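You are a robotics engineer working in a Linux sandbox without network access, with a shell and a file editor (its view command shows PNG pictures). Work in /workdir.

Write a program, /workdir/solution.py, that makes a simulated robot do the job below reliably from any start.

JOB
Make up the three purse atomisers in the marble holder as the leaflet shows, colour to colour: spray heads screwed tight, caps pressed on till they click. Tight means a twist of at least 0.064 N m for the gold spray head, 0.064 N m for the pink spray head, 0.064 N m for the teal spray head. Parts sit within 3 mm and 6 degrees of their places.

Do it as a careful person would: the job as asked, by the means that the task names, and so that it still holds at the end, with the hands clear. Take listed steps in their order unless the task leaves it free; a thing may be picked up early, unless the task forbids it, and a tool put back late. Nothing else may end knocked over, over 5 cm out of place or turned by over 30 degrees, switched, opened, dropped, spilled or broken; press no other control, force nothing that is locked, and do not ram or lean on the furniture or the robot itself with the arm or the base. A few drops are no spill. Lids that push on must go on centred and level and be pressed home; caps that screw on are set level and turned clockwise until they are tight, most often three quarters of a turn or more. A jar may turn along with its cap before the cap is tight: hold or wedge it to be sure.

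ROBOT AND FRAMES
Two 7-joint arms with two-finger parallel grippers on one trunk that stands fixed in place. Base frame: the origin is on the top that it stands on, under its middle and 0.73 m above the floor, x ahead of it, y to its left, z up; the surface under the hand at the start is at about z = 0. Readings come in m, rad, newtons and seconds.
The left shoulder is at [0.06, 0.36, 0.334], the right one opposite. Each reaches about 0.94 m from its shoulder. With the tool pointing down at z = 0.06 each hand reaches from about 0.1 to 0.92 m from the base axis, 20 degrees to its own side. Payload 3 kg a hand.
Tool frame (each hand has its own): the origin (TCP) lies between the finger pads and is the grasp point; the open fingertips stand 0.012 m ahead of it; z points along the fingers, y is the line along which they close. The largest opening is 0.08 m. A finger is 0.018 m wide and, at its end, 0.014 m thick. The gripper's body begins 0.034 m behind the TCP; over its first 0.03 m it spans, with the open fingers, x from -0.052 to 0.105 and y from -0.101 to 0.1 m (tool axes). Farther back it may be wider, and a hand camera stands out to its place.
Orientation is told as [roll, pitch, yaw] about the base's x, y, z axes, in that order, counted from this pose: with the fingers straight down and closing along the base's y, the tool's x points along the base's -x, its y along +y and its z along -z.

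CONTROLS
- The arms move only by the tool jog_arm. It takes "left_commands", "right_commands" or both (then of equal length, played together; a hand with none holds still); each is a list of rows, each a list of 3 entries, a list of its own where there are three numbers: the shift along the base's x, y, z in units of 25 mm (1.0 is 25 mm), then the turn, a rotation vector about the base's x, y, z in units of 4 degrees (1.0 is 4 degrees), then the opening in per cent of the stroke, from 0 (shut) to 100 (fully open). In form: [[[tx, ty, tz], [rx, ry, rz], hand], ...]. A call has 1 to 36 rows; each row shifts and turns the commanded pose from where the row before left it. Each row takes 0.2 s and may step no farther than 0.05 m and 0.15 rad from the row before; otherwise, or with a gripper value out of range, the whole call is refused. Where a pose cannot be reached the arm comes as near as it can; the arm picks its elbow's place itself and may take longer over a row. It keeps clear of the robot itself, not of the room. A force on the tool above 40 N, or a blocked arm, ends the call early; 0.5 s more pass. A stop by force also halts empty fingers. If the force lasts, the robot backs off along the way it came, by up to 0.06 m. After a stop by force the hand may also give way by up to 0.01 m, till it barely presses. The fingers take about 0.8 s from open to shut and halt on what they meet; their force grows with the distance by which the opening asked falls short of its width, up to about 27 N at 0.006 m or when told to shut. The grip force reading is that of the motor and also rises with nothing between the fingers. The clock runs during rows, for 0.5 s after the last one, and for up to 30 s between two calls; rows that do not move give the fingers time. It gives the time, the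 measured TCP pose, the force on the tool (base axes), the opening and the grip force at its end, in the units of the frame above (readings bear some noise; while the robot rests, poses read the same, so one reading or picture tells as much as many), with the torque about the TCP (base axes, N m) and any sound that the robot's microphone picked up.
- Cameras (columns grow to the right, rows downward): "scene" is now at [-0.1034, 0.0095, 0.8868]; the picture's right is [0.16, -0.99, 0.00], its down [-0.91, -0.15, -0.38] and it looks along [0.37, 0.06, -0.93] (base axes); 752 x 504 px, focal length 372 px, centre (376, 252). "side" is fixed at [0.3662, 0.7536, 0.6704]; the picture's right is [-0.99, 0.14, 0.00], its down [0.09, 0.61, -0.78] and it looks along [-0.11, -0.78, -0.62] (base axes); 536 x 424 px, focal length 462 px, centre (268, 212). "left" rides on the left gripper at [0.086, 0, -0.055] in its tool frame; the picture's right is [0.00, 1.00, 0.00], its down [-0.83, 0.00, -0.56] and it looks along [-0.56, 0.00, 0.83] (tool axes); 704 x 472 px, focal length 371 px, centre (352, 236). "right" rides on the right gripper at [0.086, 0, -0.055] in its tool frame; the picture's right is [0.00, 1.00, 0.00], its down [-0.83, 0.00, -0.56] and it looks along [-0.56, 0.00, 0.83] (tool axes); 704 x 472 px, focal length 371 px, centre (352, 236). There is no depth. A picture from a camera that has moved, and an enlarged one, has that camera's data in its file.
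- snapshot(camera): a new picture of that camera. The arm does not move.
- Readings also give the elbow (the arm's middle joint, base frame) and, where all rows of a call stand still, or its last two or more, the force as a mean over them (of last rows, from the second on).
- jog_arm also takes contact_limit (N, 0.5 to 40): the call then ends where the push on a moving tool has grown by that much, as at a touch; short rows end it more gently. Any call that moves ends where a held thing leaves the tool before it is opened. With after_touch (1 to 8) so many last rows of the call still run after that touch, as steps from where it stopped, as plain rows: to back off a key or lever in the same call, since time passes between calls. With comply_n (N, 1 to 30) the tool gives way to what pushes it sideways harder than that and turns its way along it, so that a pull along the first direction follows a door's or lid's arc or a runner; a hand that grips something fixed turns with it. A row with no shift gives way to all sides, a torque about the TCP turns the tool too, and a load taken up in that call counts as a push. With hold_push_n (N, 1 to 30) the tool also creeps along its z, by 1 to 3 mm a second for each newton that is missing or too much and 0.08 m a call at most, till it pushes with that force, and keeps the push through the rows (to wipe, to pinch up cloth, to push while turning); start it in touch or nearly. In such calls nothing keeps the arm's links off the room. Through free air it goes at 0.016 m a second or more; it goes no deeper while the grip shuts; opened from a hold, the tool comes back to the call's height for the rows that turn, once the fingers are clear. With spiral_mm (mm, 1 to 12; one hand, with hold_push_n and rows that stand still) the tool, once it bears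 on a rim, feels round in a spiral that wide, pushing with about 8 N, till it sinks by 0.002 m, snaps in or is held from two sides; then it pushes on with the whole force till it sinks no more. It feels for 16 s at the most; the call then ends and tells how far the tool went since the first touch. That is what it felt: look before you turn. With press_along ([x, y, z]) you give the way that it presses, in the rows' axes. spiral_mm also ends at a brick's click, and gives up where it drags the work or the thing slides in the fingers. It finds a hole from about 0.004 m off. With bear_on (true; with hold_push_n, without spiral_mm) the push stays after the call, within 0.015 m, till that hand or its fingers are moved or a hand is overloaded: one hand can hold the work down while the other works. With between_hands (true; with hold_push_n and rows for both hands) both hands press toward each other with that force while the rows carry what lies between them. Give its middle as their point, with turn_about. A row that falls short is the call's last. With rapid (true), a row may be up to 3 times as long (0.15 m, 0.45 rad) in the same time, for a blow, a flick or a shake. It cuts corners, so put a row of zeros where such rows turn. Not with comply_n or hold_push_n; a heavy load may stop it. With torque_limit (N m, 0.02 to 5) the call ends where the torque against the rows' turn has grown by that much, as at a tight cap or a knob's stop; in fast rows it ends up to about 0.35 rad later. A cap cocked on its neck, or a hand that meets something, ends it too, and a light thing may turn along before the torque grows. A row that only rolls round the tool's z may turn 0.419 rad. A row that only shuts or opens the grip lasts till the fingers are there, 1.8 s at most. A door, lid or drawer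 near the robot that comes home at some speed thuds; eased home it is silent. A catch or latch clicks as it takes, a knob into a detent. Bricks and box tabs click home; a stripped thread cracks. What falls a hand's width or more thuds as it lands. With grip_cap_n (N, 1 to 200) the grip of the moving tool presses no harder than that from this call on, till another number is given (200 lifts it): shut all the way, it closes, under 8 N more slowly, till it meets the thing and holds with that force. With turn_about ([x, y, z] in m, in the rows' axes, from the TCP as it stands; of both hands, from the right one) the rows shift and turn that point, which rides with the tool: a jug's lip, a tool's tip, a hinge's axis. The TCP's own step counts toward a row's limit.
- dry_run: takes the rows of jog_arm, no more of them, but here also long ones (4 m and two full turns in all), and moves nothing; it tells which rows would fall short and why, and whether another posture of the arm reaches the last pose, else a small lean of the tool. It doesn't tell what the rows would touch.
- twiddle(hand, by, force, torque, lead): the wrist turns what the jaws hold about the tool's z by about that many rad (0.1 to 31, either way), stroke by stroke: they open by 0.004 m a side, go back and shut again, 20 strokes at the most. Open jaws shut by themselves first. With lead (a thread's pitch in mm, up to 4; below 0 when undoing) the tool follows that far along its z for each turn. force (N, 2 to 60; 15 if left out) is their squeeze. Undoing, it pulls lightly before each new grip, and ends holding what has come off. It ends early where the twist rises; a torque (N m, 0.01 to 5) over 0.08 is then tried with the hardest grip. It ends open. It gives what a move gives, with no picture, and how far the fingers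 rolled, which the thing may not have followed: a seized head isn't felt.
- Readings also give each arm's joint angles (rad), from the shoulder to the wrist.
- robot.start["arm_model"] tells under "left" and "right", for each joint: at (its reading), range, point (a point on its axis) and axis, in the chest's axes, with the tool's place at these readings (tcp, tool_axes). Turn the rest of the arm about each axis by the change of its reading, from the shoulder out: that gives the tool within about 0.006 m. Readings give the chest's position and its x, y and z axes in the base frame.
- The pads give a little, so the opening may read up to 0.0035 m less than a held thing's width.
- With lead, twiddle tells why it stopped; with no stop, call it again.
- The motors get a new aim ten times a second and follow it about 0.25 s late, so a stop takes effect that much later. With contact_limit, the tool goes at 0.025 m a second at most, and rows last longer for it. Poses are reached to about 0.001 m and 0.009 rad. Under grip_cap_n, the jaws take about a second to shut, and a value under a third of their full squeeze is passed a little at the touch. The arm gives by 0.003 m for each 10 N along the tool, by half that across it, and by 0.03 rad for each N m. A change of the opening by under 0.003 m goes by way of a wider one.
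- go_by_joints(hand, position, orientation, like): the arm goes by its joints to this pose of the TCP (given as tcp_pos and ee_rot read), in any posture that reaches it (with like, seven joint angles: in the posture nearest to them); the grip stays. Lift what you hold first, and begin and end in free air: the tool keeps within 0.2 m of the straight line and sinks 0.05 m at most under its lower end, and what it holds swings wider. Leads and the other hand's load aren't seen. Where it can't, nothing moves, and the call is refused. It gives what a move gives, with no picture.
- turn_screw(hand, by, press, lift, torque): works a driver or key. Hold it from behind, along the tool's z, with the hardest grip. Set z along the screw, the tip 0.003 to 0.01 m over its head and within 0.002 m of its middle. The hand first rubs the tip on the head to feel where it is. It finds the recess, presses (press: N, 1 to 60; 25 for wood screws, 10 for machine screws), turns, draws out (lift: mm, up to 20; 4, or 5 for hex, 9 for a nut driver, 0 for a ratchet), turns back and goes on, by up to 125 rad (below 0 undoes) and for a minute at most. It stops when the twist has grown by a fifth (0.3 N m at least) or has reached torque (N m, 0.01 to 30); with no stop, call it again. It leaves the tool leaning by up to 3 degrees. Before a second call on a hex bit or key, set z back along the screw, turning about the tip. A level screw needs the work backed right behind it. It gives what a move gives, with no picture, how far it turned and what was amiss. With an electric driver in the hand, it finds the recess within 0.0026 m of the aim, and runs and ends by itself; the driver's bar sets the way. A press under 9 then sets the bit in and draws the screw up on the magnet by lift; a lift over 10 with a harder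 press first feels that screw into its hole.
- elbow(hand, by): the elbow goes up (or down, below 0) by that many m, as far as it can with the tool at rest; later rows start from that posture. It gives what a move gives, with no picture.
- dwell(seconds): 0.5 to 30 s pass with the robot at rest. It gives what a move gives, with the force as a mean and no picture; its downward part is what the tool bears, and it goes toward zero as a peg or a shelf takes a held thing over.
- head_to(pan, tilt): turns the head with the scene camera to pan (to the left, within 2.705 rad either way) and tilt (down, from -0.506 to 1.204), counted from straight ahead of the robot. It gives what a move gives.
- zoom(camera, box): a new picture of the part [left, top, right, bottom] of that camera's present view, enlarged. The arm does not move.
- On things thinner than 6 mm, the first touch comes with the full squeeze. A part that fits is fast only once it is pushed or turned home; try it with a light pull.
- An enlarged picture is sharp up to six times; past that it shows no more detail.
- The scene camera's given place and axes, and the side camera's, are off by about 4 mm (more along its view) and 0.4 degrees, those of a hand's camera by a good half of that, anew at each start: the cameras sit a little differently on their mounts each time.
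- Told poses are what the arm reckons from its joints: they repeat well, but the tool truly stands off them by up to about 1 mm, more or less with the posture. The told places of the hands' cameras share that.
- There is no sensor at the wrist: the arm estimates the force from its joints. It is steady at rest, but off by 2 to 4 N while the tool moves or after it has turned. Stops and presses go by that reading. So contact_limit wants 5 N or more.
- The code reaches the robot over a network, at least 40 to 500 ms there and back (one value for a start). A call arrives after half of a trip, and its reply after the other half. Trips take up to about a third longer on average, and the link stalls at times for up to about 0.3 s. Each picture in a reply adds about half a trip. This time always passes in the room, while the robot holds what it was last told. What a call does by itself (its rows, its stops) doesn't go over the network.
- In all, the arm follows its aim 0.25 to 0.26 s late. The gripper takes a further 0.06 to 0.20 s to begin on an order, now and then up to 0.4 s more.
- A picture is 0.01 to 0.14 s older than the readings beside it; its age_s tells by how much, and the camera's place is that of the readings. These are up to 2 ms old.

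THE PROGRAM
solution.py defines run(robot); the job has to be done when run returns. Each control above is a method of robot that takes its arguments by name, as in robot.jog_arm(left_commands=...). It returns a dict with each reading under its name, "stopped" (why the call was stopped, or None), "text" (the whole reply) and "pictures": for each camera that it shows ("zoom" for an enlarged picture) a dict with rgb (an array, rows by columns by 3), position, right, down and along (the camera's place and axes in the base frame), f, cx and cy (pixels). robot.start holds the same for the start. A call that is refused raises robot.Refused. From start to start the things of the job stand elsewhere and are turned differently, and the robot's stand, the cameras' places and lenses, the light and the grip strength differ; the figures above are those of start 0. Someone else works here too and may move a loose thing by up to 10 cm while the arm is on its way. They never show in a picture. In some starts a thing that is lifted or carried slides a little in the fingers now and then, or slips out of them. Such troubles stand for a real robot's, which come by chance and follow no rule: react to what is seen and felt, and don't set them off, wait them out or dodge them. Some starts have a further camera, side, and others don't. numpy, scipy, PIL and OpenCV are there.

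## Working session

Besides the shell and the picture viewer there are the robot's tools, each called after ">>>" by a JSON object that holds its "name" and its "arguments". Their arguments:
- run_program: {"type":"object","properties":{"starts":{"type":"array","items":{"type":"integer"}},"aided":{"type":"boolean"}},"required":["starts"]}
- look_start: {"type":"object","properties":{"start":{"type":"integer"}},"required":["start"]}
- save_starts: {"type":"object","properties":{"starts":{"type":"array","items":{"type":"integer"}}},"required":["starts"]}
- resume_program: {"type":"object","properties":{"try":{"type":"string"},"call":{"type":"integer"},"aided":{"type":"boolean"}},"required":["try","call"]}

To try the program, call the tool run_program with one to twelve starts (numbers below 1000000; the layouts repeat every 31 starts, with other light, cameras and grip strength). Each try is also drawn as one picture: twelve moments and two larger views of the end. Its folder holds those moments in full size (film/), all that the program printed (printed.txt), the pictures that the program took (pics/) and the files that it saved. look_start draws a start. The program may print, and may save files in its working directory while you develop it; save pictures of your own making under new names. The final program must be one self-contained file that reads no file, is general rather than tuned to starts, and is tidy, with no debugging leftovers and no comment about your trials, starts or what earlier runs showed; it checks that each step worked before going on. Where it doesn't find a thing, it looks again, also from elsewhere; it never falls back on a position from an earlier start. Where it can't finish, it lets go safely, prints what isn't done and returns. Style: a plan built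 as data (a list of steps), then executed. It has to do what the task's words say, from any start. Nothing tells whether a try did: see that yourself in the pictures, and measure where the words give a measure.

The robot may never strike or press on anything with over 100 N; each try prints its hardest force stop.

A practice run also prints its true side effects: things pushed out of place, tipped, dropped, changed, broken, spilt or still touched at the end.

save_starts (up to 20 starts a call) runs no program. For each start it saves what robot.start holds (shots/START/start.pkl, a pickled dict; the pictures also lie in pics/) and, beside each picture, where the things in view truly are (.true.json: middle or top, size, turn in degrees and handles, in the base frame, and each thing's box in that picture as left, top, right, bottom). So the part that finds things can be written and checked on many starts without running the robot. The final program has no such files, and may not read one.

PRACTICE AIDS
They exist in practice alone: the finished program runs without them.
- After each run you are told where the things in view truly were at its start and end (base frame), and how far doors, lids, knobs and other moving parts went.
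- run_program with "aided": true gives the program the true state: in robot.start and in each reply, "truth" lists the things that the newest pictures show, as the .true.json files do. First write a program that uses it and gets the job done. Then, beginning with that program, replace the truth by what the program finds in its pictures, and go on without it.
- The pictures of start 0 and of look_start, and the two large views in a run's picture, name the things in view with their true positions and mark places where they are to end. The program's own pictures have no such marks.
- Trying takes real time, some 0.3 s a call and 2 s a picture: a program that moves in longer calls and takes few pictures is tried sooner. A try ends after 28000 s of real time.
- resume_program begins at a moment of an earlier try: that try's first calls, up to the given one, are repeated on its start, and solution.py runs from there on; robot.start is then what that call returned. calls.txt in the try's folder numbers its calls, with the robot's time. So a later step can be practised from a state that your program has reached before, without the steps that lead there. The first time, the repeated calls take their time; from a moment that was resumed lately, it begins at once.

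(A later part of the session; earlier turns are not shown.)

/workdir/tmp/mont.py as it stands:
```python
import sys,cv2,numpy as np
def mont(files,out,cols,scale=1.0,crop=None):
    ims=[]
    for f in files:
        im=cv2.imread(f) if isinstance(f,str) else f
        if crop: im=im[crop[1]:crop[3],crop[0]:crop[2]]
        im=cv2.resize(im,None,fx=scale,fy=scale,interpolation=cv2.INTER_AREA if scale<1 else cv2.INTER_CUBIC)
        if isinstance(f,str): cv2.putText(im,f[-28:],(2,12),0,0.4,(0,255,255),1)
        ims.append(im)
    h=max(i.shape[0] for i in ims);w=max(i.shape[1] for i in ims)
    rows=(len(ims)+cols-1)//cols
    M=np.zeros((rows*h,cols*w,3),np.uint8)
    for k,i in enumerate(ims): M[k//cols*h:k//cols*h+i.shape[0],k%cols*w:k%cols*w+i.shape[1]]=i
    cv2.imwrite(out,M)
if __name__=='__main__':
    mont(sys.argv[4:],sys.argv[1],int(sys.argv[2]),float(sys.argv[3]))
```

```bash
cd /workdir; cat > solution.py <<'E'
import numpy as np
def run(robot):
    for box in ([325,55,515,190],[330,65,420,125],[410,65,505,130],[328,120,425,180],[410,125,500,190],[335,180,440,260],[245,200,345,285],[455,175,515,215],[415,295,495,350],[430,215,550,300]):
        r=robot.zoom(camera='scene',box=box)
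    print(r.keys(), {k:(v if k!='rgb' else v.shape) for k,v in r['pictures']['zoom'].items()})
    print(r['text'])
    for box in ([180,295,250,350],[260,355,330,410],[290,260,390,360],[155,165,225,215],[290,155,370,215],[185,205,300,295]):
        r=robot.zoom(camera='side',box=box)
E
python3 - <<'E'
import json,pickle
for s in [20, 21, 22, 23, 24, 25, 26, 27, 28, 29, 30, 31, 32, 33, 40, 50, 62, 63]:
    t=json.load(open(f'/workdir/shots/{s}/pics/000_scene.true.json'))['things']
    d=pickle.load(open(f'/workdir/shots/{s}/start.pkl','rb'))
    print(s,len(t),d['left_tcp_pos'],d['right_tcp_pos'],d['pictures']['scene']['f'],list(d['pictures']))
    print('   ',' | '.join(f"{''.join(w[0] for w in x['name'].split())}{x['name'][-1]} {x['centre'][0]:.2f},{x['centre'][1]:.2f},{x['centre'][2]:.3f}"+(f" T{x['tilt']}" if x['tilt'] else '')+(f" y{x['yaw']:.0f}" if 'holder' in x['name'] or 'board' in x['name'] else '') for x in t if 'perfume' not in x['name'] or x['tilt'] or x['centre'][2]!=0.046))
E
```

```text
20 15 [0.5921, 0.2923, 0.3527] [0.6149, -0.168, 0.3011] 291.3 ['scene', 'right', 'left', 'side']
    mhr 0.33,0.00,0.015 y-90 | gace 0.18,0.12,0.014 T90 | pace 0.26,0.33,0.035 | tace 0.43,0.03,0.035 | gshd 0.45,-0.39,0.022 | gacp 0.35,-0.38,0.019 | pshd 0.44,-0.29,0.022 | pacp 0.26,-0.40,0.019 | tshd 0.17,-0.06,0.022 | tacp 0.23,-0.08,0.019 | pslt 0.61,-0.07,0.133 | cbd 0.30,-0.24,0.006 y-92
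21 16 [0.5279, 0.2006, 0.3261] [0.4868, -0.1954, 0.275] 289.4 ['scene', 'right', 'left', 'side']
    mhr 0.31,-0.01,0.015 y-88 | gace 0.19,0.25,0.035 | pace 0.17,-0.08,0.035 | tace 0.45,0.20,0.035 | gshd 0.11,-0.17,0.013 T101 | gacp 0.45,-0.05,0.019 | pshd 0.08,0.07,0.022 | pacp 0.41,-0.11,0.019 | tshd 0.14,-0.14,0.022 | tacp 0.15,-0.24,0.019 | pslt 0.61,-0.02,0.133 | cbd 0.31,-0.23,0.006 y-90 | rbd 0.32,0.24,0.008 y-91
22 16 [0.4457, 0.3389, 0.3279] [0.4741, -0.1032, 0.3208] 286.8 ['scene', 'right', 'left', 'side']
    mhr 0.27,0.04,0.015 y-90 | gace 0.23,0.39,0.035 | pace 0.18,-0.07,0.035 | tace 0.16,0.26,0.026 T68 | gshd 0.38,-0.28,0.022 | gacp 0.36,-0.04,0.019 | pshd 0.11,0.06,0.022 | pacp 0.19,0.02,0.019 | tshd 0.26,-0.34,0.022 | tacp 0.12,-0.08,0.019 | pslt 0.50,0.02,0.133 | rbd 0.26,0.26,0.008 y-90 | cbd 0.26,-0.18,0.006 y-90
23 16 [0.5782, 0.2176, 0.2817] [0.5553, -0.3068, 0.2859] 287.9 ['scene', 'right', 'left', 'side']
    mhr 0.31,-0.01,0.015 y-89 | gace 0.43,0.11,0.035 | pace 0.29,-0.15,0.047 | tace 0.20,0.25,0.035 | gshd 0.39,-0.35,0.022 | gacp 0.42,-0.06,0.019 | pshd 0.19,-0.05,0.022 | pacp 0.28,-0.38,0.019 | tshd 0.12,-0.04,0.022 | tacp 0.12,-0.14,0.019 | pslt 0.60,0.06,0.133 | rbd 0.33,0.25,0.008 y-85 | cbd 0.31,-0.23,0.006 y-90
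24 16 [0.5602, 0.384, 0.3475] [0.5566, -0.0602, 0.3304] 281.4 ['scene', 'right', 'left', 'side']
    mhr 0.17,-0.02,0.015 y99 | gace 0.41,0.23,0.035 | pace 0.41,0.35,0.035 | tace 0.17,0.27,0.035 | gshd 0.37,-0.40,0.022 | gacp 0.45,-0.08,0.019 | pshd 0.44,0.07,0.022 | pacp 0.29,-0.42,0.019 | tshd 0.35,-0.09,0.022 | tacp 0.15,-0.18,0.019 | pslt 0.60,-0.01,0.133 | cbd 0.36,-0.24,0.006 y-93 | rbd 0.30,0.24,0.008 y-89
25 16 [0.5201, 0.1603, 0.3142] [0.5397, -0.2766, 0.2744] 317.1 ['scene', 'right', 'left', 'side']
    mhr 0.33,-0.02,0.015 y-86 | gace 0.42,0.29,0.035 | pace 0.43,-0.08,0.035 | tace 0.24,0.33,0.035 | gshd 0.41,-0.39,0.022 | gacp 0.23,-0.08,0.019 | pshd 0.42,0.05,0.022 | pacp 0.43,-0.29,0.019 | tshd 0.15,-0.03,0.022 | tacp 0.14,-0.21,0.019 | pslt 0.59,-0.12,0.133 | cbd 0.31,-0.24,0.006 y-91 | rbd 0.28,0.20,0.008 y-83
26 16 [0.5314, 0.2694, 0.2965] [0.6282, -0.1673, 0.2595] 364.3 ['scene', 'right', 'left', 'side']
    mhr 0.31,0.08,0.015 y170 | gace 0.33,0.24,0.045 | pace 0.35,-0.06,0.035 | tace 0.33,0.38,0.035 | gshd 0.33,-0.36,0.022 | gacp 0.09,-0.21,0.019 | pshd 0.11,-0.08,0.022 | pacp 0.10,0.04,0.019 | tshd 0.39,-0.19,0.022 | tacp 0.11,-0.15,0.019 | pslt 0.55,0.08,0.133 | rbd 0.29,0.24,0.008 y-91 | cbd 0.26,-0.18,0.006 y-90
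27 15 [0.6451, 0.1877, 0.3177] [0.4864, -0.2277, 0.3352] 304.8 ['scene', 'right', 'left', 'side']
    mhr 0.33,0.04,0.015 y-19 | gace 0.35,-0.08,0.035 | pace 0.17,0.13,0.035 | tace 0.43,0.29,0.035 | gshd 0.21,-0.34,0.022 | gacp 0.45,-0.09,0.019 | pshd 0.16,-0.18,0.022 | pacp 0.29,-0.13,0.019 | tshd 0.20,-0.11,0.022 | tacp 0.45,-0.33,0.019 | pslt 0.60,-0.07,0.133 | cbd 0.31,-0.23,0.006 y-90
28 15 [0.5812, 0.1373, 0.2689] [0.5236, -0.2823, 0.3551] 380.7 ['scene', 'right', 'left', 'side']
    mhr 0.21,0.06,0.015 y-41 | gace 0.38,0.32,0.035 | pace 0.35,0.02,0.035 | tace 0.39,0.14,0.035 | gshd 0.39,-0.06,0.022 | gacp 0.07,-0.22,0.019 | pshd 0.37,-0.20,0.022 | pacp 0.20,-0.29,0.019 | tshd 0.40,-0.13,0.022 | tacp 0.41,-0.31,0.019 | pslt 0.55,-0.04,0.133 | rbd 0.25,0.28,0.008 y-89
29 16 [0.5911, 0.1975, 0.3055] [0.5566, -0.2757, 0.2607] 290.2 ['scene', 'right', 'left', 'side']
    mhr 0.28,-0.01,0.015 y-90 | gace 0.19,0.25,0.035 | pace 0.18,0.07,0.035 | tace 0.36,0.06,0.035 | gshd 0.14,-0.23,0.022 | gacp 0.44,0.05,0.019 | pshd 0.11,-0.12,0.022 | pacp 0.34,-0.38,0.019 | tshd 0.42,-0.04,0.022 | tacp 0.45,-0.35,0.019 | pslt 0.62,-0.05,0.133 | cbd 0.31,-0.23,0.006 y-90 | rbd 0.39,0.25,0.008 y-88
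30 16 [0.5113, 0.2588, 0.2907] [0.4562, -0.1633, 0.2582] 328.5 ['scene', 'right', 'left', 'side']
    mhr 0.30,0.01,0.015 y3 | gace 0.17,0.07,0.035 | pace 0.30,0.11,0.035 | tace 0.31,0.33,0.035 | gshd 0.24,-0.37,0.022 | gacp 0.06,-0.18,0.019 | pshd 0.14,-0.02,0.022 | pacp 0.34,-0.33,0.019 | tshd 0.37,-0.23,0.022 | tacp 0.27,-0.10,0.019 | pslt 0.51,-0.01,0.133 | cbd 0.21,-0.23,0.006 y-90 | rbd 0.21,0.21,0.008 y-90
31 15 [0.5297, 0.2479, 0.2667] [0.599, -0.228, 0.3207] 385.9 ['scene', 'right', 'left', 'side']
    mhr 0.33,0.05,0.015 y131 | gace 0.15,0.07,0.035 | pace 0.27,0.38,0.035 | tace 0.40,0.24,0.035 | gshd 0.46,-0.20,0.012 T100 | gacp 0.09,-0.08,0.019 | pshd 0.29,-0.34,0.022 | pacp 0.06,-0.20,0.019 | tshd 0.13,-0.18,0.022 | tacp 0.41,-0.18,0.019 | pslt 0.56,0.03,0.133 | rbd 0.23,0.26,0.008 y-90
32 16 [0.5318, 0.4423, 0.2752] [0.5534, -0.0858, 0.2678] 338.8 ['scene', 'right', 'left', 'side']
    mhr 0.26,0.02,0.015 y-90 | gace 0.35,0.11,0.035 | pace 0.15,0.24,0.035 | tace 0.39,0.31,0.035 | gshd 0.36,0.03,0.022 | gacp 0.05,-0.21,0.019 | pshd 0.10,-0.16,0.022 | pacp 0.21,-0.31,0.015 T90 | tshd 0.39,-0.22,0.022 | tacp 0.12,0.01,0.019 | pslt 0.55,0.11,0.133 | cbd 0.26,-0.18,0.006 y-90 | rbd 0.26,0.27,0.008 y-90
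33 16 [0.527, 0.1451, 0.3505] [0.4701, -0.3036, 0.2991] 356.9 ['scene', 'right', 'left', 'side']
    mhr 0.36,-0.02,0.015 y-1 | gace 0.18,0.30,0.035 | pace 0.18,0.19,0.035 | tace 0.44,0.22,0.035 | gshd 0.20,-0.12,0.022 | gacp 0.20,-0.06,0.019 | pshd 0.30,-0.37,0.022 | pacp 0.45,-0.27,0.019 | tshd 0.37,-0.12,0.022 | tacp 0.43,-0.14,0.019 | pslt 0.61,-0.01,0.133 | cbd 0.31,-0.23,0.006 y-90 | rbd 0.29,0.26,0.008 y-82
40 16 [0.4727, 0.1078, 0.3515] [0.47, -0.228, 0.3477] 287.6 ['scene', 'right', 'left', 'side']
    mhr 0.36,-0.01,0.015 y-94 | gace 0.13,0.00,0.035 | pace 0.18,-0.11,0.035 | tace 0.15,0.23,0.035 | gshd 0.30,-0.41,0.022 | gacp 0.37,-0.35,0.019 | pshd 0.25,0.04,0.022 | pacp 0.27,-0.11,0.019 | tshd 0.23,-0.38,0.022 | tacp 0.52,-0.23,0.015 T90 | pslt 0.56,0.04,0.133 | cbd 0.26,-0.23,0.006 y-90 | rbd 0.29,0.21,0.008 y-84
50 16 [0.5776, 0.3854, 0.2575] [0.5126, -0.143, 0.2756] 377.1 ['scene', 'right', 'left', 'side']
    mhr 0.32,-0.01,0.015 y-12 | gace 0.38,0.31,0.035 | pace 0.22,0.39,0.035 | tace 0.36,0.16,0.035 | gshd 0.04,-0.15,0.013 T101 | gacp 0.15,-0.12,0.019 | pshd 0.14,0.02,0.022 | pacp 0.14,-0.25,0.019 | tshd 0.10,-0.09,0.022 | tacp 0.21,-0.33,0.019 | pslt 0.56,0.08,0.133 | cbd 0.26,-0.18,0.006 y-90 | rbd 0.24,0.25,0.008 y-87
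62 16 [0.5172, 0.2786, 0.3096] [0.4738, -0.1057, 0.2668] 378.3 ['scene', 'right', 'left', 'side']
    mhr 0.33,0.05,0.015 y131 | gace 0.15,0.07,0.035 | pace 0.27,0.38,0.035 | tace 0.40,0.24,0.035 | gshd 0.46,-0.20,0.012 T100 | gacp 0.09,-0.08,0.019 | pshd 0.29,-0.34,0.022 | pacp 0.06,-0.20,0.019 | tshd 0.13,-0.18,0.022 | tacp 0.41,-0.18,0.019 | pslt 0.56,0.03,0.133 | cbd 0.26,-0.18,0.006 y-90 | rbd 0.23,0.26,0.008 y-90
63 16 [0.5062, 0.4763, 0.265] [0.5353, -0.0141, 0.2822] 319.7 ['scene', 'right', 'left', 'side']
    mhr 0.26,0.02,0.015 y-90 | gace 0.35,0.11,0.035 | pace 0.15,0.24,0.035 | tace 0.39,0.31,0.035 | gshd 0.36,0.03,0.022 | gacp 0.05,-0.21,0.019 | pshd 0.10,-0.16,0.022 | pacp 0.21,-0.31,0.015 T90 | tshd 0.39,-0.22,0.022 | tacp 0.12,0.01,0.019 | pslt 0.55,0.11,0.133 | rbd 0.26,0.27,0.008 y-90 | cbd 0.26,-0.18,0.006 y-90
```

>>> {"name": "run_program", "arguments": {"starts": [0], "aided": true}}

```text
start 0: the program ran to its end; ended at 2 s after 16 calls; force stops 0; side effects: none; picture: runs/003_start0/film.png
truly, at the start (base frame, m): marble holder middle [0.329, 0.052, 0.015], turned 131.0 degrees; gold atomiser case middle [0.154, 0.074, 0.035], turned 47.0 degrees; perfume refill middle [0.187, 0.313, 0.046], turned -90.0 degrees; pink atomiser case middle [0.274, 0.378, 0.035], turned -118.0 degrees; perfume refill middle [0.187, 0.257, 0.046], turned -90.0 degrees; teal atomiser case middle [0.397, 0.245, 0.035], turned 116.0 degrees; perfume refill middle [0.188, 0.201, 0.046], turned -90.0 degrees; gold spray head middle [0.46, -0.198, 0.012], turned 84.0 degrees; gold atomiser cap middle [0.093, -0.084, 0.019], turned 28.0 degrees; pink spray head middle [0.29, -0.337, 0.022], turned -28.0 degrees; pink atomiser cap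 middle [0.063, -0.201, 0.019], turned -130.0 degrees; teal spray head middle [0.126, -0.176, 0.022], turned 178.0 degrees; teal atomiser cap middle [0.411, -0.176, 0.019], turned -177.0 degrees; purse spray leaflet middle [0.556, 0.03, 0.133], turned -88.0 degrees; refill board middle [0.227, 0.257, 0.008], turned -90.0 degrees; cap board middle [0.26, -0.185, 0.006], turned -90.0 degrees
truly, at the end (base frame, m): marble holder middle [0.329, 0.052, 0.015], turned 131.0 degrees; gold atomiser case middle [0.154, 0.074, 0.035], turned 47.0 degrees; perfume refill middle [0.187, 0.313, 0.046], turned -90.0 degrees; pink atomiser case middle [0.274, 0.378, 0.035], turned -118.0 degrees; perfume refill middle [0.187, 0.257, 0.046], turned -90.0 degrees; teal atomiser case middle [0.397, 0.245, 0.035], turned 116.0 degrees; perfume refill middle [0.188, 0.201, 0.046], turned -90.0 degrees; gold spray head middle [0.46, -0.198, 0.012], turned 84.0 degrees; gold atomiser cap middle [0.093, -0.084, 0.019], turned 28.0 degrees; pink spray head middle [0.29, -0.337, 0.022], turned -28.0 degrees; pink atomiser cap middle [0.063, -0.201, 0.019], turned -130.0 degrees; teal spray head middle [0.126, -0.176, 0.022], turned 178.0 degrees; teal atomiser cap middle [0.411, -0.176, 0.019], turned -177.0 degrees; purse spray leaflet middle [0.556, 0.03, 0.133], turned -88.0 degrees; refill board middle [0.227, 0.257, 0.008], turned -90.0 degrees; cap board middle [0.26, -0.185, 0.006], turned -90.0 degrees
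dict_keys(['stopped', 'text', '5.93 times; it has an f, cx and cy of its own', 'truth', 'pictures']) {'position': array([-0.1034,  0.0095,  0.8868]), 'right': array([ 0.1643, -0.9864,  0.    ]), 'down': array([-0.9142, -0.1523, -0.3755]), 'along': array([ 0.3704,  0.0617, -0.9268]), 'f': 2204.7, 'cx': -300.0, 'cy': 219.4, 'age_s': 0.029, 'rgb': (504, 752, 3)}
5.93 times; it has an f, cx and cy of its own
```

```bash
cd /workdir; ls runs/003_start0 runs/003_start0/pics; python3 -c "
import sys,glob; sys.path.insert(0,'tmp')
from mont import mont
f=sorted(glob.glob('runs/003_start0/pics/*zoom*.png'))
mont(f[1:5],'tmp/a.png',2,1.0)
mont(f[5:],'tmp/b.png',3,0.7)
"
```

```text
runs/003_start0:
calls.txt
film
film.png
pics
printed.txt
solution.py

runs/003_start0/pics:
000_left.json
000_left.png
000_right.json
000_right.png
000_scene.json
000_scene.png
000_side.json
000_side.png
001_zoom.json
001_zoom.png
002_zoom.json
002_zoom.png
003_zoom.json
003_zoom.png
004_zoom.json
004_zoom.png
005_zoom.json
005_zoom.png
006_zoom.json
006_zoom.png
007_zoom.json
007_zoom.png
008_zoom.json
008_zoom.png
009_zoom.json
009_zoom.png
010_zoom.json
010_zoom.png
011_zoom.json
011_zoom.png
012_zoom.json
012_zoom.png
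013_zoom.json
013_zoom.png
014_zoom.json
014_zoom.png
015_zoom.json
015_zoom.png
016_zoom.json
016_zoom.png
```

View /workdir/tmp/a.png

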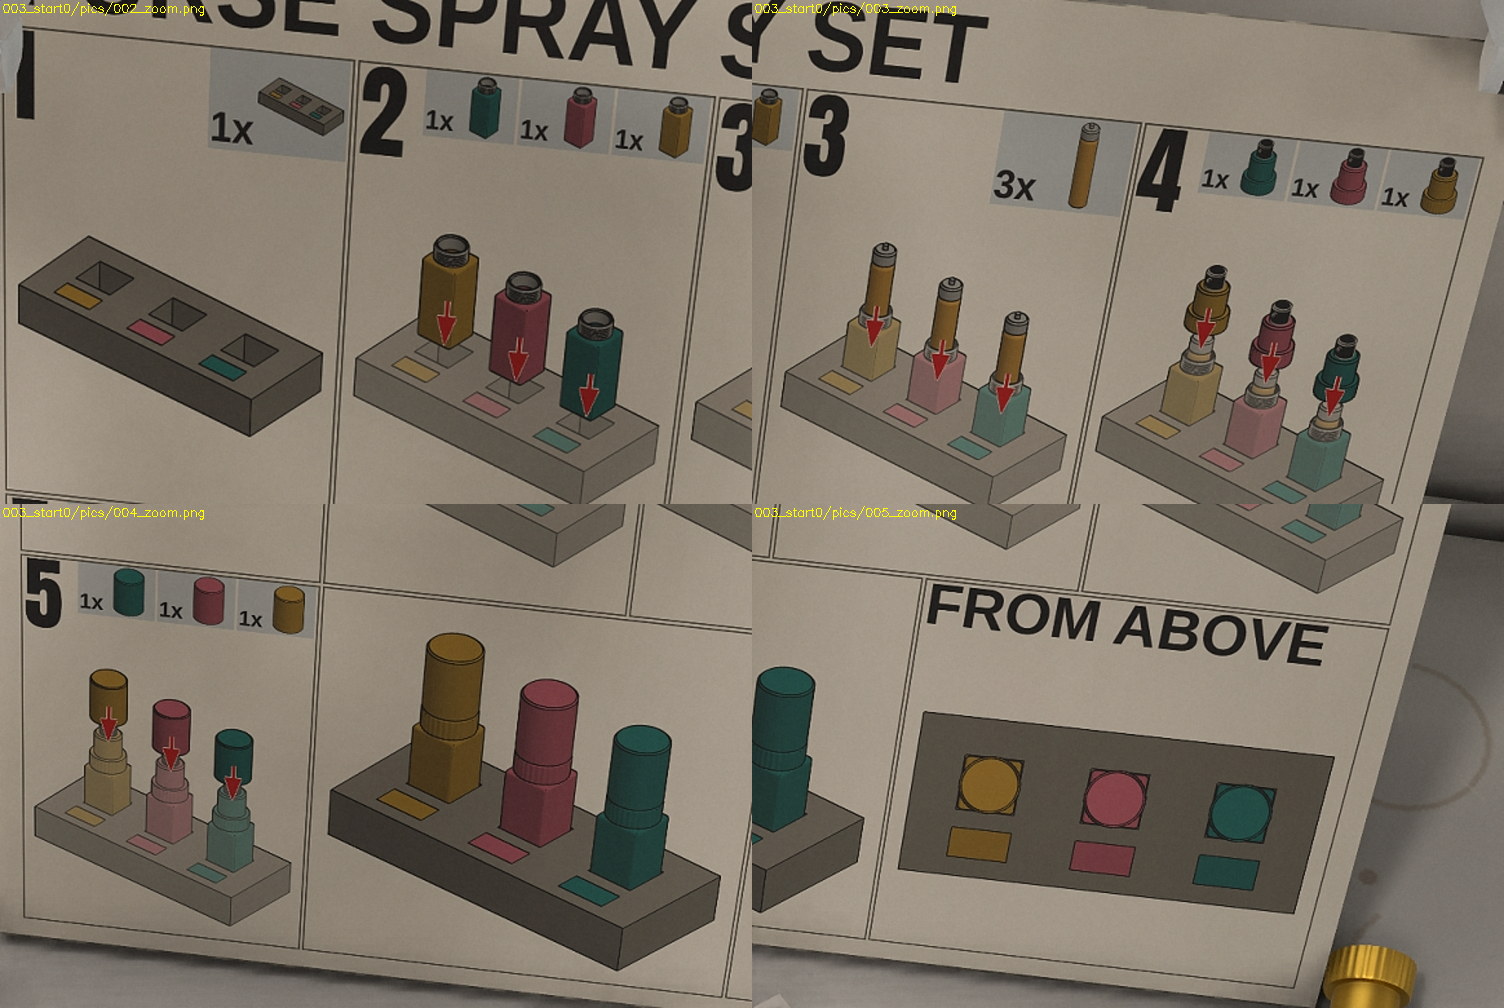

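View /workdir/tmp/b.png

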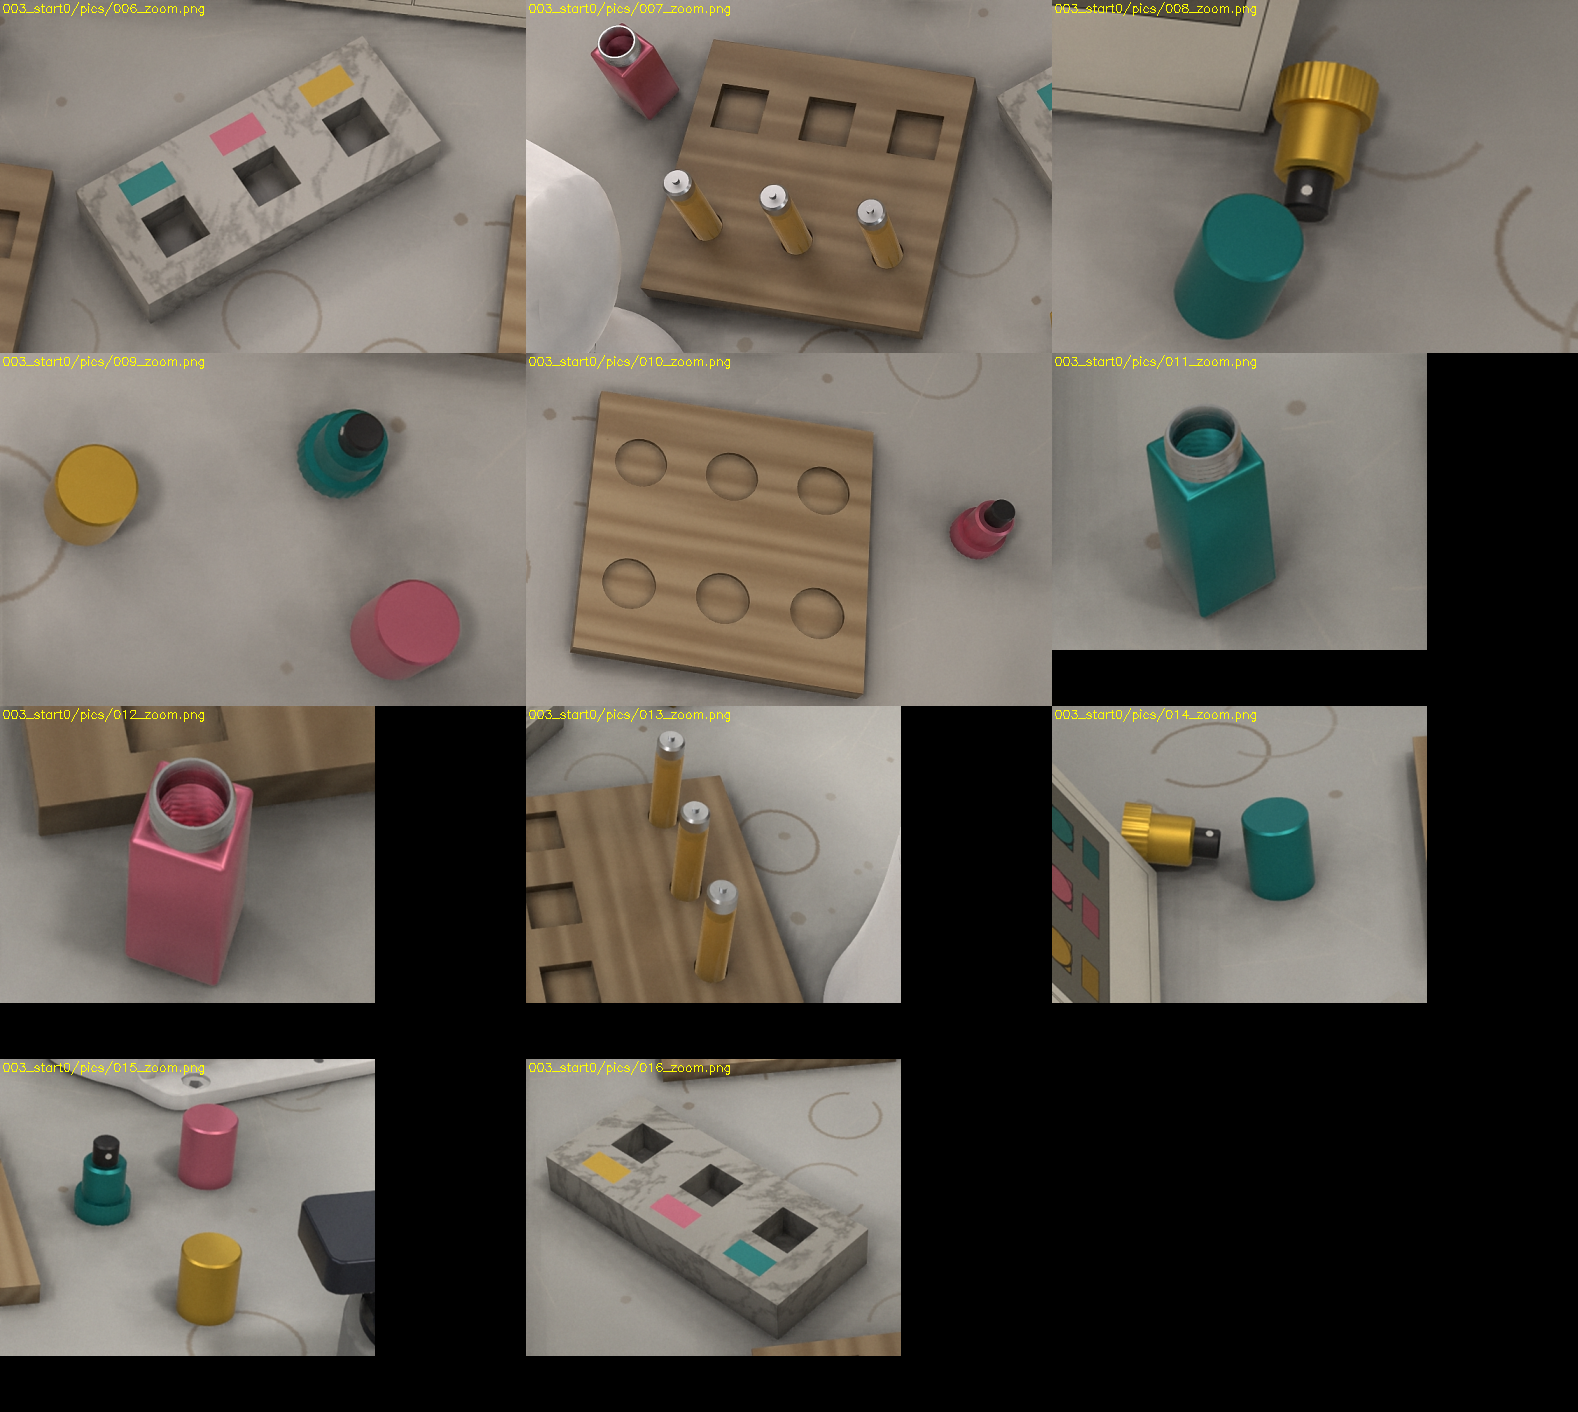

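```bash
cd /workdir; cat > tmp/kin.py <<'E'
import numpy as np
from scipy.spatial.transform import Rotation as Rot
DOWN=np.diag([-1.,1.,-1.])
def Rz(a): return Rot.from_rotvec([0,0,a]).as_matrix()
def Ry(a): return Rot.from_rotvec([0,a,0]).as_matrix()
def Rx(a): return Rot.from_rotvec([a,0,0]).as_matrix()
def rot_of(e): return Rot.from_euler('xyz',e).as_matrix()@DOWN
def eul_of(R): return Rot.from_matrix(R@DOWN).as_euler('xyz')
class A:
    def __init__(s,robot,side):
        s.robot=robot;s.side=side;s.take(robot.start);s.cp=s.p.copy();s.cR=s.R.copy();s.g=s.open/0.0008
        if robot.start[side+'_finger_force']>3: s.g=0
    def take(s,r):
        s.r=r
        s.p=np.array(r[s.side+'_tcp_pos']);s.R=rot_of(r[s.side+'_ee_rot']);s.open=r[s.side+'_opening'];s.q=np.array(r[s.side+'_joint angles']);s.f=np.array(r[s.side+'_ft_force'])
        return r
    def sync(s): s.cp=s.p.copy();s.cR=s.R.copy()
    def say(s,t=''):
        r=s.r
        extra=[l for l in r['text'].split('\n') if not l.startswith(('left_','right_','chest','head','time_s'))]
        print(t,'t',r['time_s'],'p',s.p,'e',r[s.side+'_ee_rot'],'F',s.f,'M',r[s.side+'_moment'],'o',s.open,'gf',r[s.side+'_finger_force'],r['stopped'],extra)
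    def jog(s,rows,**k):
        r=s.take(s.robot.jog_arm(**{s.side+'_commands':rows},**k))
        return r
    def move(s,p=None,R=None,g=None,step=0.03,ang=0.12,rest=0,**k):
        p=s.cp if p is None else np.array(p,float);R=s.cR if R is None else R
        if g is not None: s.g=g
        d=p-s.cp;w=Rot.from_matrix(R@s.cR.T).as_rotvec()
        n=int(max(1,np.ceil(np.linalg.norm(d)/step),np.ceil(np.linalg.norm(w)/ang)))
        rows=[[list(map(float,d/n/0.025)),list(map(float,np.degrees(w)/n/4)),float(s.g)]]*n+[[[0,0,0],[0,0,0],float(s.g)]]*rest
        for i in range(0,len(rows),36):
            r=s.jog(rows[i:i+36],**k)
            if r['stopped']: s.sync(); return r
        s.cp=p.copy();s.cR=R.copy()
        if 'hold_push_n' in k: s.sync()
        return r
    def joints(s,p,R,like=None):
        k={} if like is None else {'like':list(map(float,like))}
        r=s.take(s.robot.go_by_joints(hand=s.side,position=list(map(float,p)),orientation=list(map(float,eul_of(R))),**k)); s.cp=np.array(p,float);s.cR=R.copy(); return r
E
cat tmp/kin.py > solution.py; cat >> solution.py <<'E'
import time
def run(robot):
    L=A(robot,'left');R=A(robot,'right')
    t=time.time()
    r=L.move([0.33,0.2,0.3]);print(r['text'],r.keys(),list(r['pictures']),time.time()-t)
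    print(r.get('truth'))
    r=R.move([0.33,-0.1,0.25]);R.say()
    # left looks at right hand sideways
    r=L.move([0.33,0.12,0.22],Rz(-np.pi/2)@Ry(-np.radians(56))@DOWN);L.say();print(L.q)
    r=robot.snapshot(camera='left');print(r['text'],r.keys(),time.time()-t)
    R.move(R=Rz(np.pi/2)@DOWN);R.say();print(R.q)
    r=robot.snapshot(camera='left')
    R.move(R=Rz(-np.pi/2)@DOWN,g=40);R.say();print(R.q)
    r=robot.snapshot(camera='left')
    r=robot.zoom(camera='left',box=[234,150,470,308])
    r=robot.snapshot(camera='right')
    R.move(R=DOWN,g=0);R.say();print(R.q)
    r=robot.zoom(camera='left',box=[234,150,470,308])
    r=robot.snapshot(camera='right')
    L.move([0.35,0.3,0.35],DOWN)
    for tgt in ([0.06,-0.2,0.03],[0.05,-0.21,0.03],[0.2,-0.31,0.03],[0.23,-0.38,0.03],[0.09,-0.08,0.03],[0.04,-0.15,0.03],[0.14,-0.25,0.03]):
        for yaw in (0,90,-90):
            d=(np.array(tgt)-R.cp)/0.025
            r=robot.dry_run(right_commands=[[[d[0],d[1],-4],[0,0,yaw/4],50],[[0,0,d[2]+4],[0,0,0],50]])
            print(tgt,yaw,r['text'],time.time()-t)
    print(r)
E
```

```text
(no output)
```

>>> {"name": "run_program", "arguments": {"starts": [2], "aided": true}}

```text
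start 2: the program ran to its end; ended at 29 s after 35 calls; force stops 0; side effects: none; picture: runs/004_start2/film.png
truly, at the start (base frame, m): marble holder middle [0.363, -0.018, 0.015], turned -1.0 degrees; gold atomiser case middle [0.179, 0.305, 0.035], turned 81.0 degrees; perfume refill middle [0.243, 0.31, 0.046], turned -82.0 degrees; pink atomiser case middle [0.183, 0.194, 0.035], turned -128.0 degrees; perfume refill middle [0.25, 0.254, 0.046], turned -82.0 degrees; teal atomiser case middle [0.439, 0.217, 0.035], turned 113.0 degrees; perfume refill middle [0.258, 0.199, 0.046], turned -82.0 degrees; gold spray head middle [0.204, -0.122, 0.022], turned -4.0 degrees; gold atomiser cap middle [0.198, -0.056, 0.019], turned 173.0 degrees; pink spray head middle [0.303, -0.371, 0.022], turned 110.0 degrees; pink atomiser cap middle [0.445, -0.268, 0.019], turned 85.0 degrees; teal spray head middle [0.374, -0.117, 0.022], turned 115.0 degrees; teal atomiser cap middle [0.431, -0.138, 0.019], turned -150.0 degrees; purse spray leaflet middle [0.606, -0.015, 0.133], turned -92.0 degrees; cap board middle [0.31, -0.235, 0.006], turned -90.0 degrees; refill board middle [0.29, 0.26, 0.008], turned -82.0 degrees
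truly, at the end (base frame, m): marble holder middle [0.363, -0.018, 0.015], turned -1.0 degrees; gold atomiser case middle [0.179, 0.305, 0.035], turned 81.0 degrees; perfume refill middle [0.243, 0.31, 0.046], turned -82.0 degrees; pink atomiser case middle [0.183, 0.194, 0.035], turned -128.0 degrees; perfume refill middle [0.25, 0.254, 0.046], turned -82.0 degrees; teal atomiser case middle [0.439, 0.217, 0.035], turned 113.0 degrees; perfume refill middle [0.258, 0.199, 0.046], turned -82.0 degrees; gold spray head middle [0.204, -0.122, 0.022], turned -4.0 degrees; gold atomiser cap middle [0.198, -0.056, 0.019], turned 173.0 degrees; pink spray head middle [0.303, -0.371, 0.022], turned 110.0 degrees; pink atomiser cap middle [0.445, -0.268, 0.019], turned 85.0 degrees; teal spray head middle [0.374, -0.117, 0.022], turned 115.0 degrees; teal atomiser cap middle [0.431, -0.138, 0.019], turned -150.0 degrees; cap board middle [0.31, -0.235, 0.006], turned -90.0 degrees; purse spray leaflet middle [0.606, -0.015, 0.133], turned -92.0 degrees; refill board middle [0.29, 0.26, 0.008], turned -82.0 degrees
0.121 m and 0.716 rad; no clear posture reaches the last pose from here; it does with the tool turned by [-0.524, 0.0, 0.0] rad about the base axes)', 'truth': [{'name': 'marble holder', 'centre': [0.363, -0.018, 0.015], 'size': [0.2, 0.084, 0.03], 'yaw': -1.0, 'tilt': 0, 'foot_top_z': [0.0, 0.03]}, {'name': 'gold atomiser case', 'centre': [0.179, 0.305, 0.035], 'size': [0.028, 0.028, 0.07], 'yaw': 81.0, 'tilt': 0, 'foot_top_z': [0.0, 0.07]}, {'name': 'perfume refill', 'centre': [0.243, 0.31, 0.046], 'size': [0.017, 0.017, 0.084], 'yaw': -82.0, 'tilt': 0, 'foot_top_z': [0.004, 0.088]}, {'name': 'pink atomiser case', 'centre': [0.183, 0.194, 0.035], 'size': [0.028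, 0.028, 0.07], 'yaw': -128.0, 'tilt': 0, 'foot_top_z': [0.0, 0.07]}, {'name': 'perfume refill', 'centre': [0.25, 0.254, 0.046], 'size': [0.017, 0.017, 0.084], 'yaw': -82.0, 'tilt': 0, 'foot_top_z': [0.004, 0.088]}, {'name': 'teal atomiser case', 'centre': [0.439, 0.217, 0.035], 'size': [0.028, 0.028, 0.07], 'yaw': 113.0, 'tilt': 0, 'foot_top_z': [0.0, 0.07]}, {'name': 'perfume refill', 'centre': [0.258, 0.199, 0.046], 'size': [0.017, 0.017, 0.084], 'yaw': -82.0, 'tilt': 0, 'foot_top_z': [0.004, 0.088]}, {'name': 'gold spray head', 'centre': [0.204, -0.122, 0.022], 'size': [0.03, 0.03, 0.044], 'yaw': -4.0, 'tilt': 0, 'foot_top_z': [0.0, 0.044]}, {'name': 'gold atomiser cap', 'centre': [0.198, -0.056, 0.019], 'size': [0.03, 0.03, 0.037], 'yaw': 173.0, 'tilt': 0, 'foot_top_z': [0.0, 0.037]}, {'name': 'pink spray head', 'centre': [0.303, -0.371, 0.022], 'size': [0.03, 0.03, 0.044], 'yaw': 110.0, 'tilt': 0, 'foot_top_z': [0.0, 0.044]}, {'name': 'pink atomiser cap', 'centre': [0.445, -0.268, 0.019], 'size': [0.03, 0.03, 0.037], 'yaw': 85.0, 'tilt': 0, 'foot_top_z': [0.0, 0.037]}, {'name': 'teal spray head', 'centre': [0.374, -0.117, 0.022], 'size': [0.03, 0.03, 0.044], 'yaw': 115.0, 'tilt': 0, 'foot_top_z': [0.0, 0.044]}, {'name': 'teal atomiser cap', 'centre': [0.431, -0.138, 0.019], 'size': [0.03, 0.03, 0.037], 'yaw': -150.0, 'tilt': 0, 'foot_top_z': [0.0, 0.037]}, {'name': 'cap board', 'centre': [0.31, -0.235, 0.006], 'size': [0.17, 0.17, 0.012], 'yaw': -90.0, 'tilt': 0, 'foot_top_z': [0.0, 0.012]}, {'name': 'purse spray leaflet', 'centre': [0.606, -0.015, 0.133], 'size': [0.42, 0.193, 0.265], 'yaw': -92.0, 'tilt': 0, 'foot_top_z': [0.0, 0.265]}, {'name': 'refill board', 'centre': [0.29, 0.26, 0.008], 'size': [0.17, 0.17, 0.016], 'yaw': -82.0, 'tilt': 0, 'foot_top_z': [0.0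, 0.016]}], 'pictures': {}}
```

```bash
cd /workdir; cut -c1-420 runs/004_start2/printed.txt | head -70; head -14 runs/004_start2/calls.txt | cut -c1-200; ls runs/004_start2/pics | tr '\n' ' '; python3 -c "
import sys,glob; sys.path.insert(0,'tmp')
from mont import mont
f=sorted(glob.glob('runs/004_start2/pics/*.png'))
mont(f[4:],'tmp/a.png',3,0.75)
"
```

```text
time_s: 2.8
left_tcp_pos: [0.3296, 0.1997, 0.2998]
left_ee_rot: [0.0, -0.002, 0.0]
left_ft_force: [1.3, 0.2, -0.6]
left_moment: [-0.11, 0.53, 0.08]
left_opening: 0.0799
left_finger_force: 0.1
left_joint angles: [0.319, -0.745, 0.216, 2.815, 0.166, 1.065, 0.4]
left_elbow: [-0.0931, 0.3921, 0.621]
right_tcp_pos: [0.5018, -0.2999, 0.3389]
right_ee_rot: [0.0, 0.0, 0.0]
right_ft_force: [0.0, -0.2, -0.1]
right_moment: [0.02, -0.06, -0.01]
right_opening: 0.0799
right_finger_force: 0.0
right_joint angles: [0.052, -0.311, 0.079, 2.388, 0.028, 1.065, 0.113]
right_elbow: [0.041, -0.354, 0.66]
left joints allow a turn about the tool's z of: [5.061, -2.269]
chest position: [-0.0001, -0.0002, 0.334]
chest axes: [[1.0, 0.0001, 0.0], [-0.0001, 1.0, 0.0], [0.0, 0.0, 1.0]]
head pan, tilt: [-0.031, 1.131] dict_keys(['stopped', 'text', 'time_s', 'left_tcp_pos', 'left_ee_rot', 'left_ft_force', 'left_moment', 'left_opening', 'left_finger_force', 'left_joint angles', 'left_elbow', 'right_tcp_pos', 'right_ee_rot', 'right_ft_force', 'right_moment', 'right_opening', 'right_finger_force', 'right_joint angles', 'right_elbow', "left joints allow a turn about the tool's z of", 'chest position', 'c
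[{'name': 'marble holder', 'centre': [0.363, -0.018, 0.015], 'size': [0.2, 0.084, 0.03], 'yaw': -1.0, 'tilt': 0, 'foot_top_z': [0.0, 0.03]}, {'name': 'gold atomiser case', 'centre': [0.179, 0.305, 0.035], 'size': [0.028, 0.028, 0.07], 'yaw': 81.0, 'tilt': 0, 'foot_top_z': [0.0, 0.07]}, {'name': 'perfume refill', 'centre': [0.243, 0.31, 0.046], 'size': [0.017, 0.017, 0.084], 'yaw': -82.0, 'tilt': 0, 'foot_top_z': [0.0
 t 5.4 p [ 0.3292 -0.1001  0.2497] e [-0.002, -0.002, -0.002] F [-0.6 -1.6  0.4] M [0.21, -0.05, 0.11] o 0.0799 gf 0.0 None ["right joints allow a turn about the tool's z of: [2.094, -5.236]"]
 t 9.0 p [0.3304 0.1205 0.2207] e [0.0, -0.981, -1.571] F [ 5.3 -5.4  0.3] M [0.51, 0.28, -0.49] o 0.0799 gf 0.0 None ["left joints allow a turn about the tool's z of: [1.222, -4.363]"]
[ 0.091 -0.45   0.363  2.953  1.606  0.99  -2.379]
taken dict_keys(['stopped', 'text', 'taken', 'truth', 'pictures']) 10.805948972702026
 t 12.6 p [ 0.3294 -0.1     0.25  ] e [0.002, 0.0, 1.572] F [ 0.8 -1.9  1.2] M [0.0, 0.2, 0.38] o 0.0799 gf 0.0 None ["right joints allow a turn about the tool's z of: [3.665, -3.665]"]
[ 0.611 -0.419  0.162  2.728  0.089  0.831 -0.873]
 t 18.8 p [ 0.3301 -0.1002  0.2504] e [-0.003, -0.004, -1.576] F [-2.  -0.3 -1.3] M [0.33, -0.4, -0.29] o 0.0323 gf 0.1 None ["right joints allow a turn about the tool's z of: [0.524, -6.283]"]
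[ 0.019 -0.553  0.77   2.704  0.478  0.92   1.977]
 t 22.6 p [ 0.3296 -0.1     0.2495] e [0.002, 0.002, 0.003] F [-0.1 -0.8  0.3] M [0.04, 0.04, 0.09] o 0.0 gf 23.1 None ["right joints allow a turn about the tool's z of: [2.094, -5.236]"]
[ 0.316 -0.457  0.468  2.723  0.271  0.852  0.559]
[0.06, -0.2, 0.03] 0 right hand would fall short: row 1, 2 (row 1: joint 2, 4 at its end (1 is at the shoulder); short by 0.146 m and 0.0 rad; no clear posture reaches the last pose from here) 32.23419904708862
[0.06, -0.2, 0.03] 90 right hand would fall short: row 1, 2 (row 1: joint 2, 4 at its end (1 is at the shoulder); short by 0.146 m and 0.75 rad; no clear posture reaches the last pose from here) 32.803027629852295
[0.06, -0.2, 0.03] -90 right hand would fall short: row 1, 2 (row 1: joint 2, 4 at its end (1 is at the shoulder); short by 0.146 m and 0.75 rad; another posture of the arm reaches the last pose) 33.25723481178284
[0.05, -0.21, 0.03] 0 right hand would fall short: row 1, 2 (row 1: joint 2, 4 at its end (1 is at the shoulder); short by 0.16 m and 0.0 rad; no clear posture reaches the last pose from here) 33.64516520500183
[0.05, -0.21, 0.03] 90 right hand would fall short: row 1, 2 (row 1: joint 2, 4 at its end (1 is at the shoulder); short by 0.16 m and 0.785 rad; no clear posture reaches the last pose from here) 34.15040373802185
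[0.05, -0.21, 0.03] -90 right hand would fall short: row 1, 2 (row 1: joint 2, 4 at its end (1 is at the shoulder); short by 0.16 m and 0.785 rad; no clear posture reaches the last pose from here; it does with the tool turned by [-0.192, -0.192, 0.0] rad about the base axes) 34.62573528289795
[0.2, -0.31, 0.03] 0 right hand would fall short: row 1, 2 (row 1: joint 2, 4 at its end (1 is at the shoulder); short by 0.121 m and 0.0 rad; no clear posture reaches the last pose from here) 35.03396558761597
[0.2, -0.31, 0.03] 90 right hand would fall short: row 1, 2 (row 1: joint 2, 4 at its end (1 is at the shoulder); short by 0.12 m and 0.716 rad; no clear posture reaches the last pose from here) 35.481295108795166
[0.2, -0.31, 0.03] -90 right hand would fall short: row 1, 2 (row 1: joint 2, 4 at its end (1 is at the shoulder); short by 0.12 m and 0.716 rad; no clear posture reaches the last pose from here) 35.930497884750366
[0.23, -0.38, 0.03] 0 right hand would fall short: row 1, 2 (row 1: joint 2, 4 at its end (1 is at the shoulder); short by 0.147 m and 0.0 rad; no clear posture reaches the last pose from here; it does with the tool turned by [0.0, 0.524, 0.0] rad about the base axes) 36.353649377822876
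[0.23, -0.38, 0.03] 90 right hand would fall short: row 1, 2 (row 1: joint 2, 4 at its end (1 is at the shoulder); short by 0.148 m and 0.733 rad; no clear posture reaches the last pose from here; it does with the tool turned by [0.0, 0.524, 0.0] rad about the base axes) 36.88188147544861
[0.23, -0.38, 0.03] -90 right hand would fall short: row 1, 2 (row 1: joint 2, 4 at its end (1 is at the shoulder); short by 0.148 m and 0.733 rad; no clear posture reaches the last pose from here; it does with the tool turned by [0.0, 0.524, 0.0] rad about the base axes) 37.38444709777832
[0.09, -0.08, 0.03] 0 right hand would fall short: row 2 (row 2: the arm would meet the robot's body; short by 0.02 m and 0.0 rad; another posture of the arm reaches the last pose) 38.02966117858887
[0.09, -0.08, 0.03] 90 right hand would fall short: row 2 (row 2: joint 4 at its end (1 is at the shoulder); short by 0.036 m and 0.0 rad; another posture of the arm reaches the last pose) 38.640167236328125
[0.09, -0.08, 0.03] -90 right hand would fall short: row 1, 2 (row 1: joint 7 at its end (1 is at the shoulder); short by 0.008 m and 0.052 rad; another posture of the arm reaches the last pose) 39.22346568107605
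[0.04, -0.15, 0.03] 0 right hand would fall short: row 1, 2 (row 1: joint 2, 4 at its end (1 is at the shoulder); short by 0.121 m and 0.0 rad; another posture of the arm reaches the last pose) 39.64966583251953
[0.04, -0.15, 0.03] 90 right hand would fall short: row 1, 2 (row 1: joint 2, 4 at its end (1 is at the shoulder); short by 0.121 m and 0.611 rad; no clear posture reaches the last pose from here; it does with the tool turned by [0.0, -0.262, 0.0] rad about the base axes) 40.066402435302734
[0.04, -0.15, 0.03] -90 right hand would fall short: row 1, 2 (row 1: joint 2, 4 at its end (1 is at the shoulder); short by 0.121 m and 0.611 rad; another posture of the arm reaches the last pose) 40.47738170623779
[0.14, -0.25, 0.03] 0 right hand would fall short: row 1, 2 (row 1: joint 2, 4 at its end (1 is at the shoulder); short by 0.121 m and 0.0 rad; no clear posture reaches the last pose from here) 40.825140714645386
[0.14, -0.25, 0.03] 90 right hand would fall short: row 1, 2 (row 1: joint 2, 4 at its end (1 is at the shoulder); short by 0.121 m and 0.716 rad; no clear posture reaches the last pose from here) 41.17790603637695
[0.14, -0.25, 0.03] -90 right hand would fall short: row 1, 2 (row 1: joint 2, 4 at its end (1 is at the shoulder); short by 0.121 m and 0.716 rad; no clear posture reaches the last pose from here; it does with the tool turned by [-0.524, 0.0, 0.0] rad about the base axes) 41.56602168083191
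{'stopped': None, 'text': 'right hand would fall short: row 1, 2 (row 1: joint 2, 4 at its end (1 is at the shoulder); short by 0.121 m and 0.716 rad; no clear posture reaches the last pose from here; it does with the tool turned by [-0.524, 0.0, 0.0] rad about the base axes)', 'right hand would fall short': 'row 1, 2 (row 1: joint 2, 4 at its end (1 is at the shoulder); short by 0.121 m and 0.716 rad; no clear postu
1 2.8 s jog_arm
2 5.4 s jog_arm
3 9.0 s jog_arm
4 9.1 s snapshot
5 12.6 s jog_arm
6 12.7 s snapshot
7 18.8 s jog_arm
8 18.9 s snapshot
9 19.0 s zoom
10 19.2 s snapshot
11 22.6 s jog_arm
12 22.8 s zoom
13 22.9 s snapshot
14 26.7 s jog_arm
000_left.json 000_left.png 000_right.json 000_right.png 000_scene.json 000_scene.png 000_side.json 000_side.png 005_left.json 005_left.png 008_left.json 008_left.png 011_left.json 011_left.png 012_zoom.json 012_zoom.png 013_right.json 013_right.png 015_zoom.json 015_zoom.png 016_right.json 016_right.png 
```

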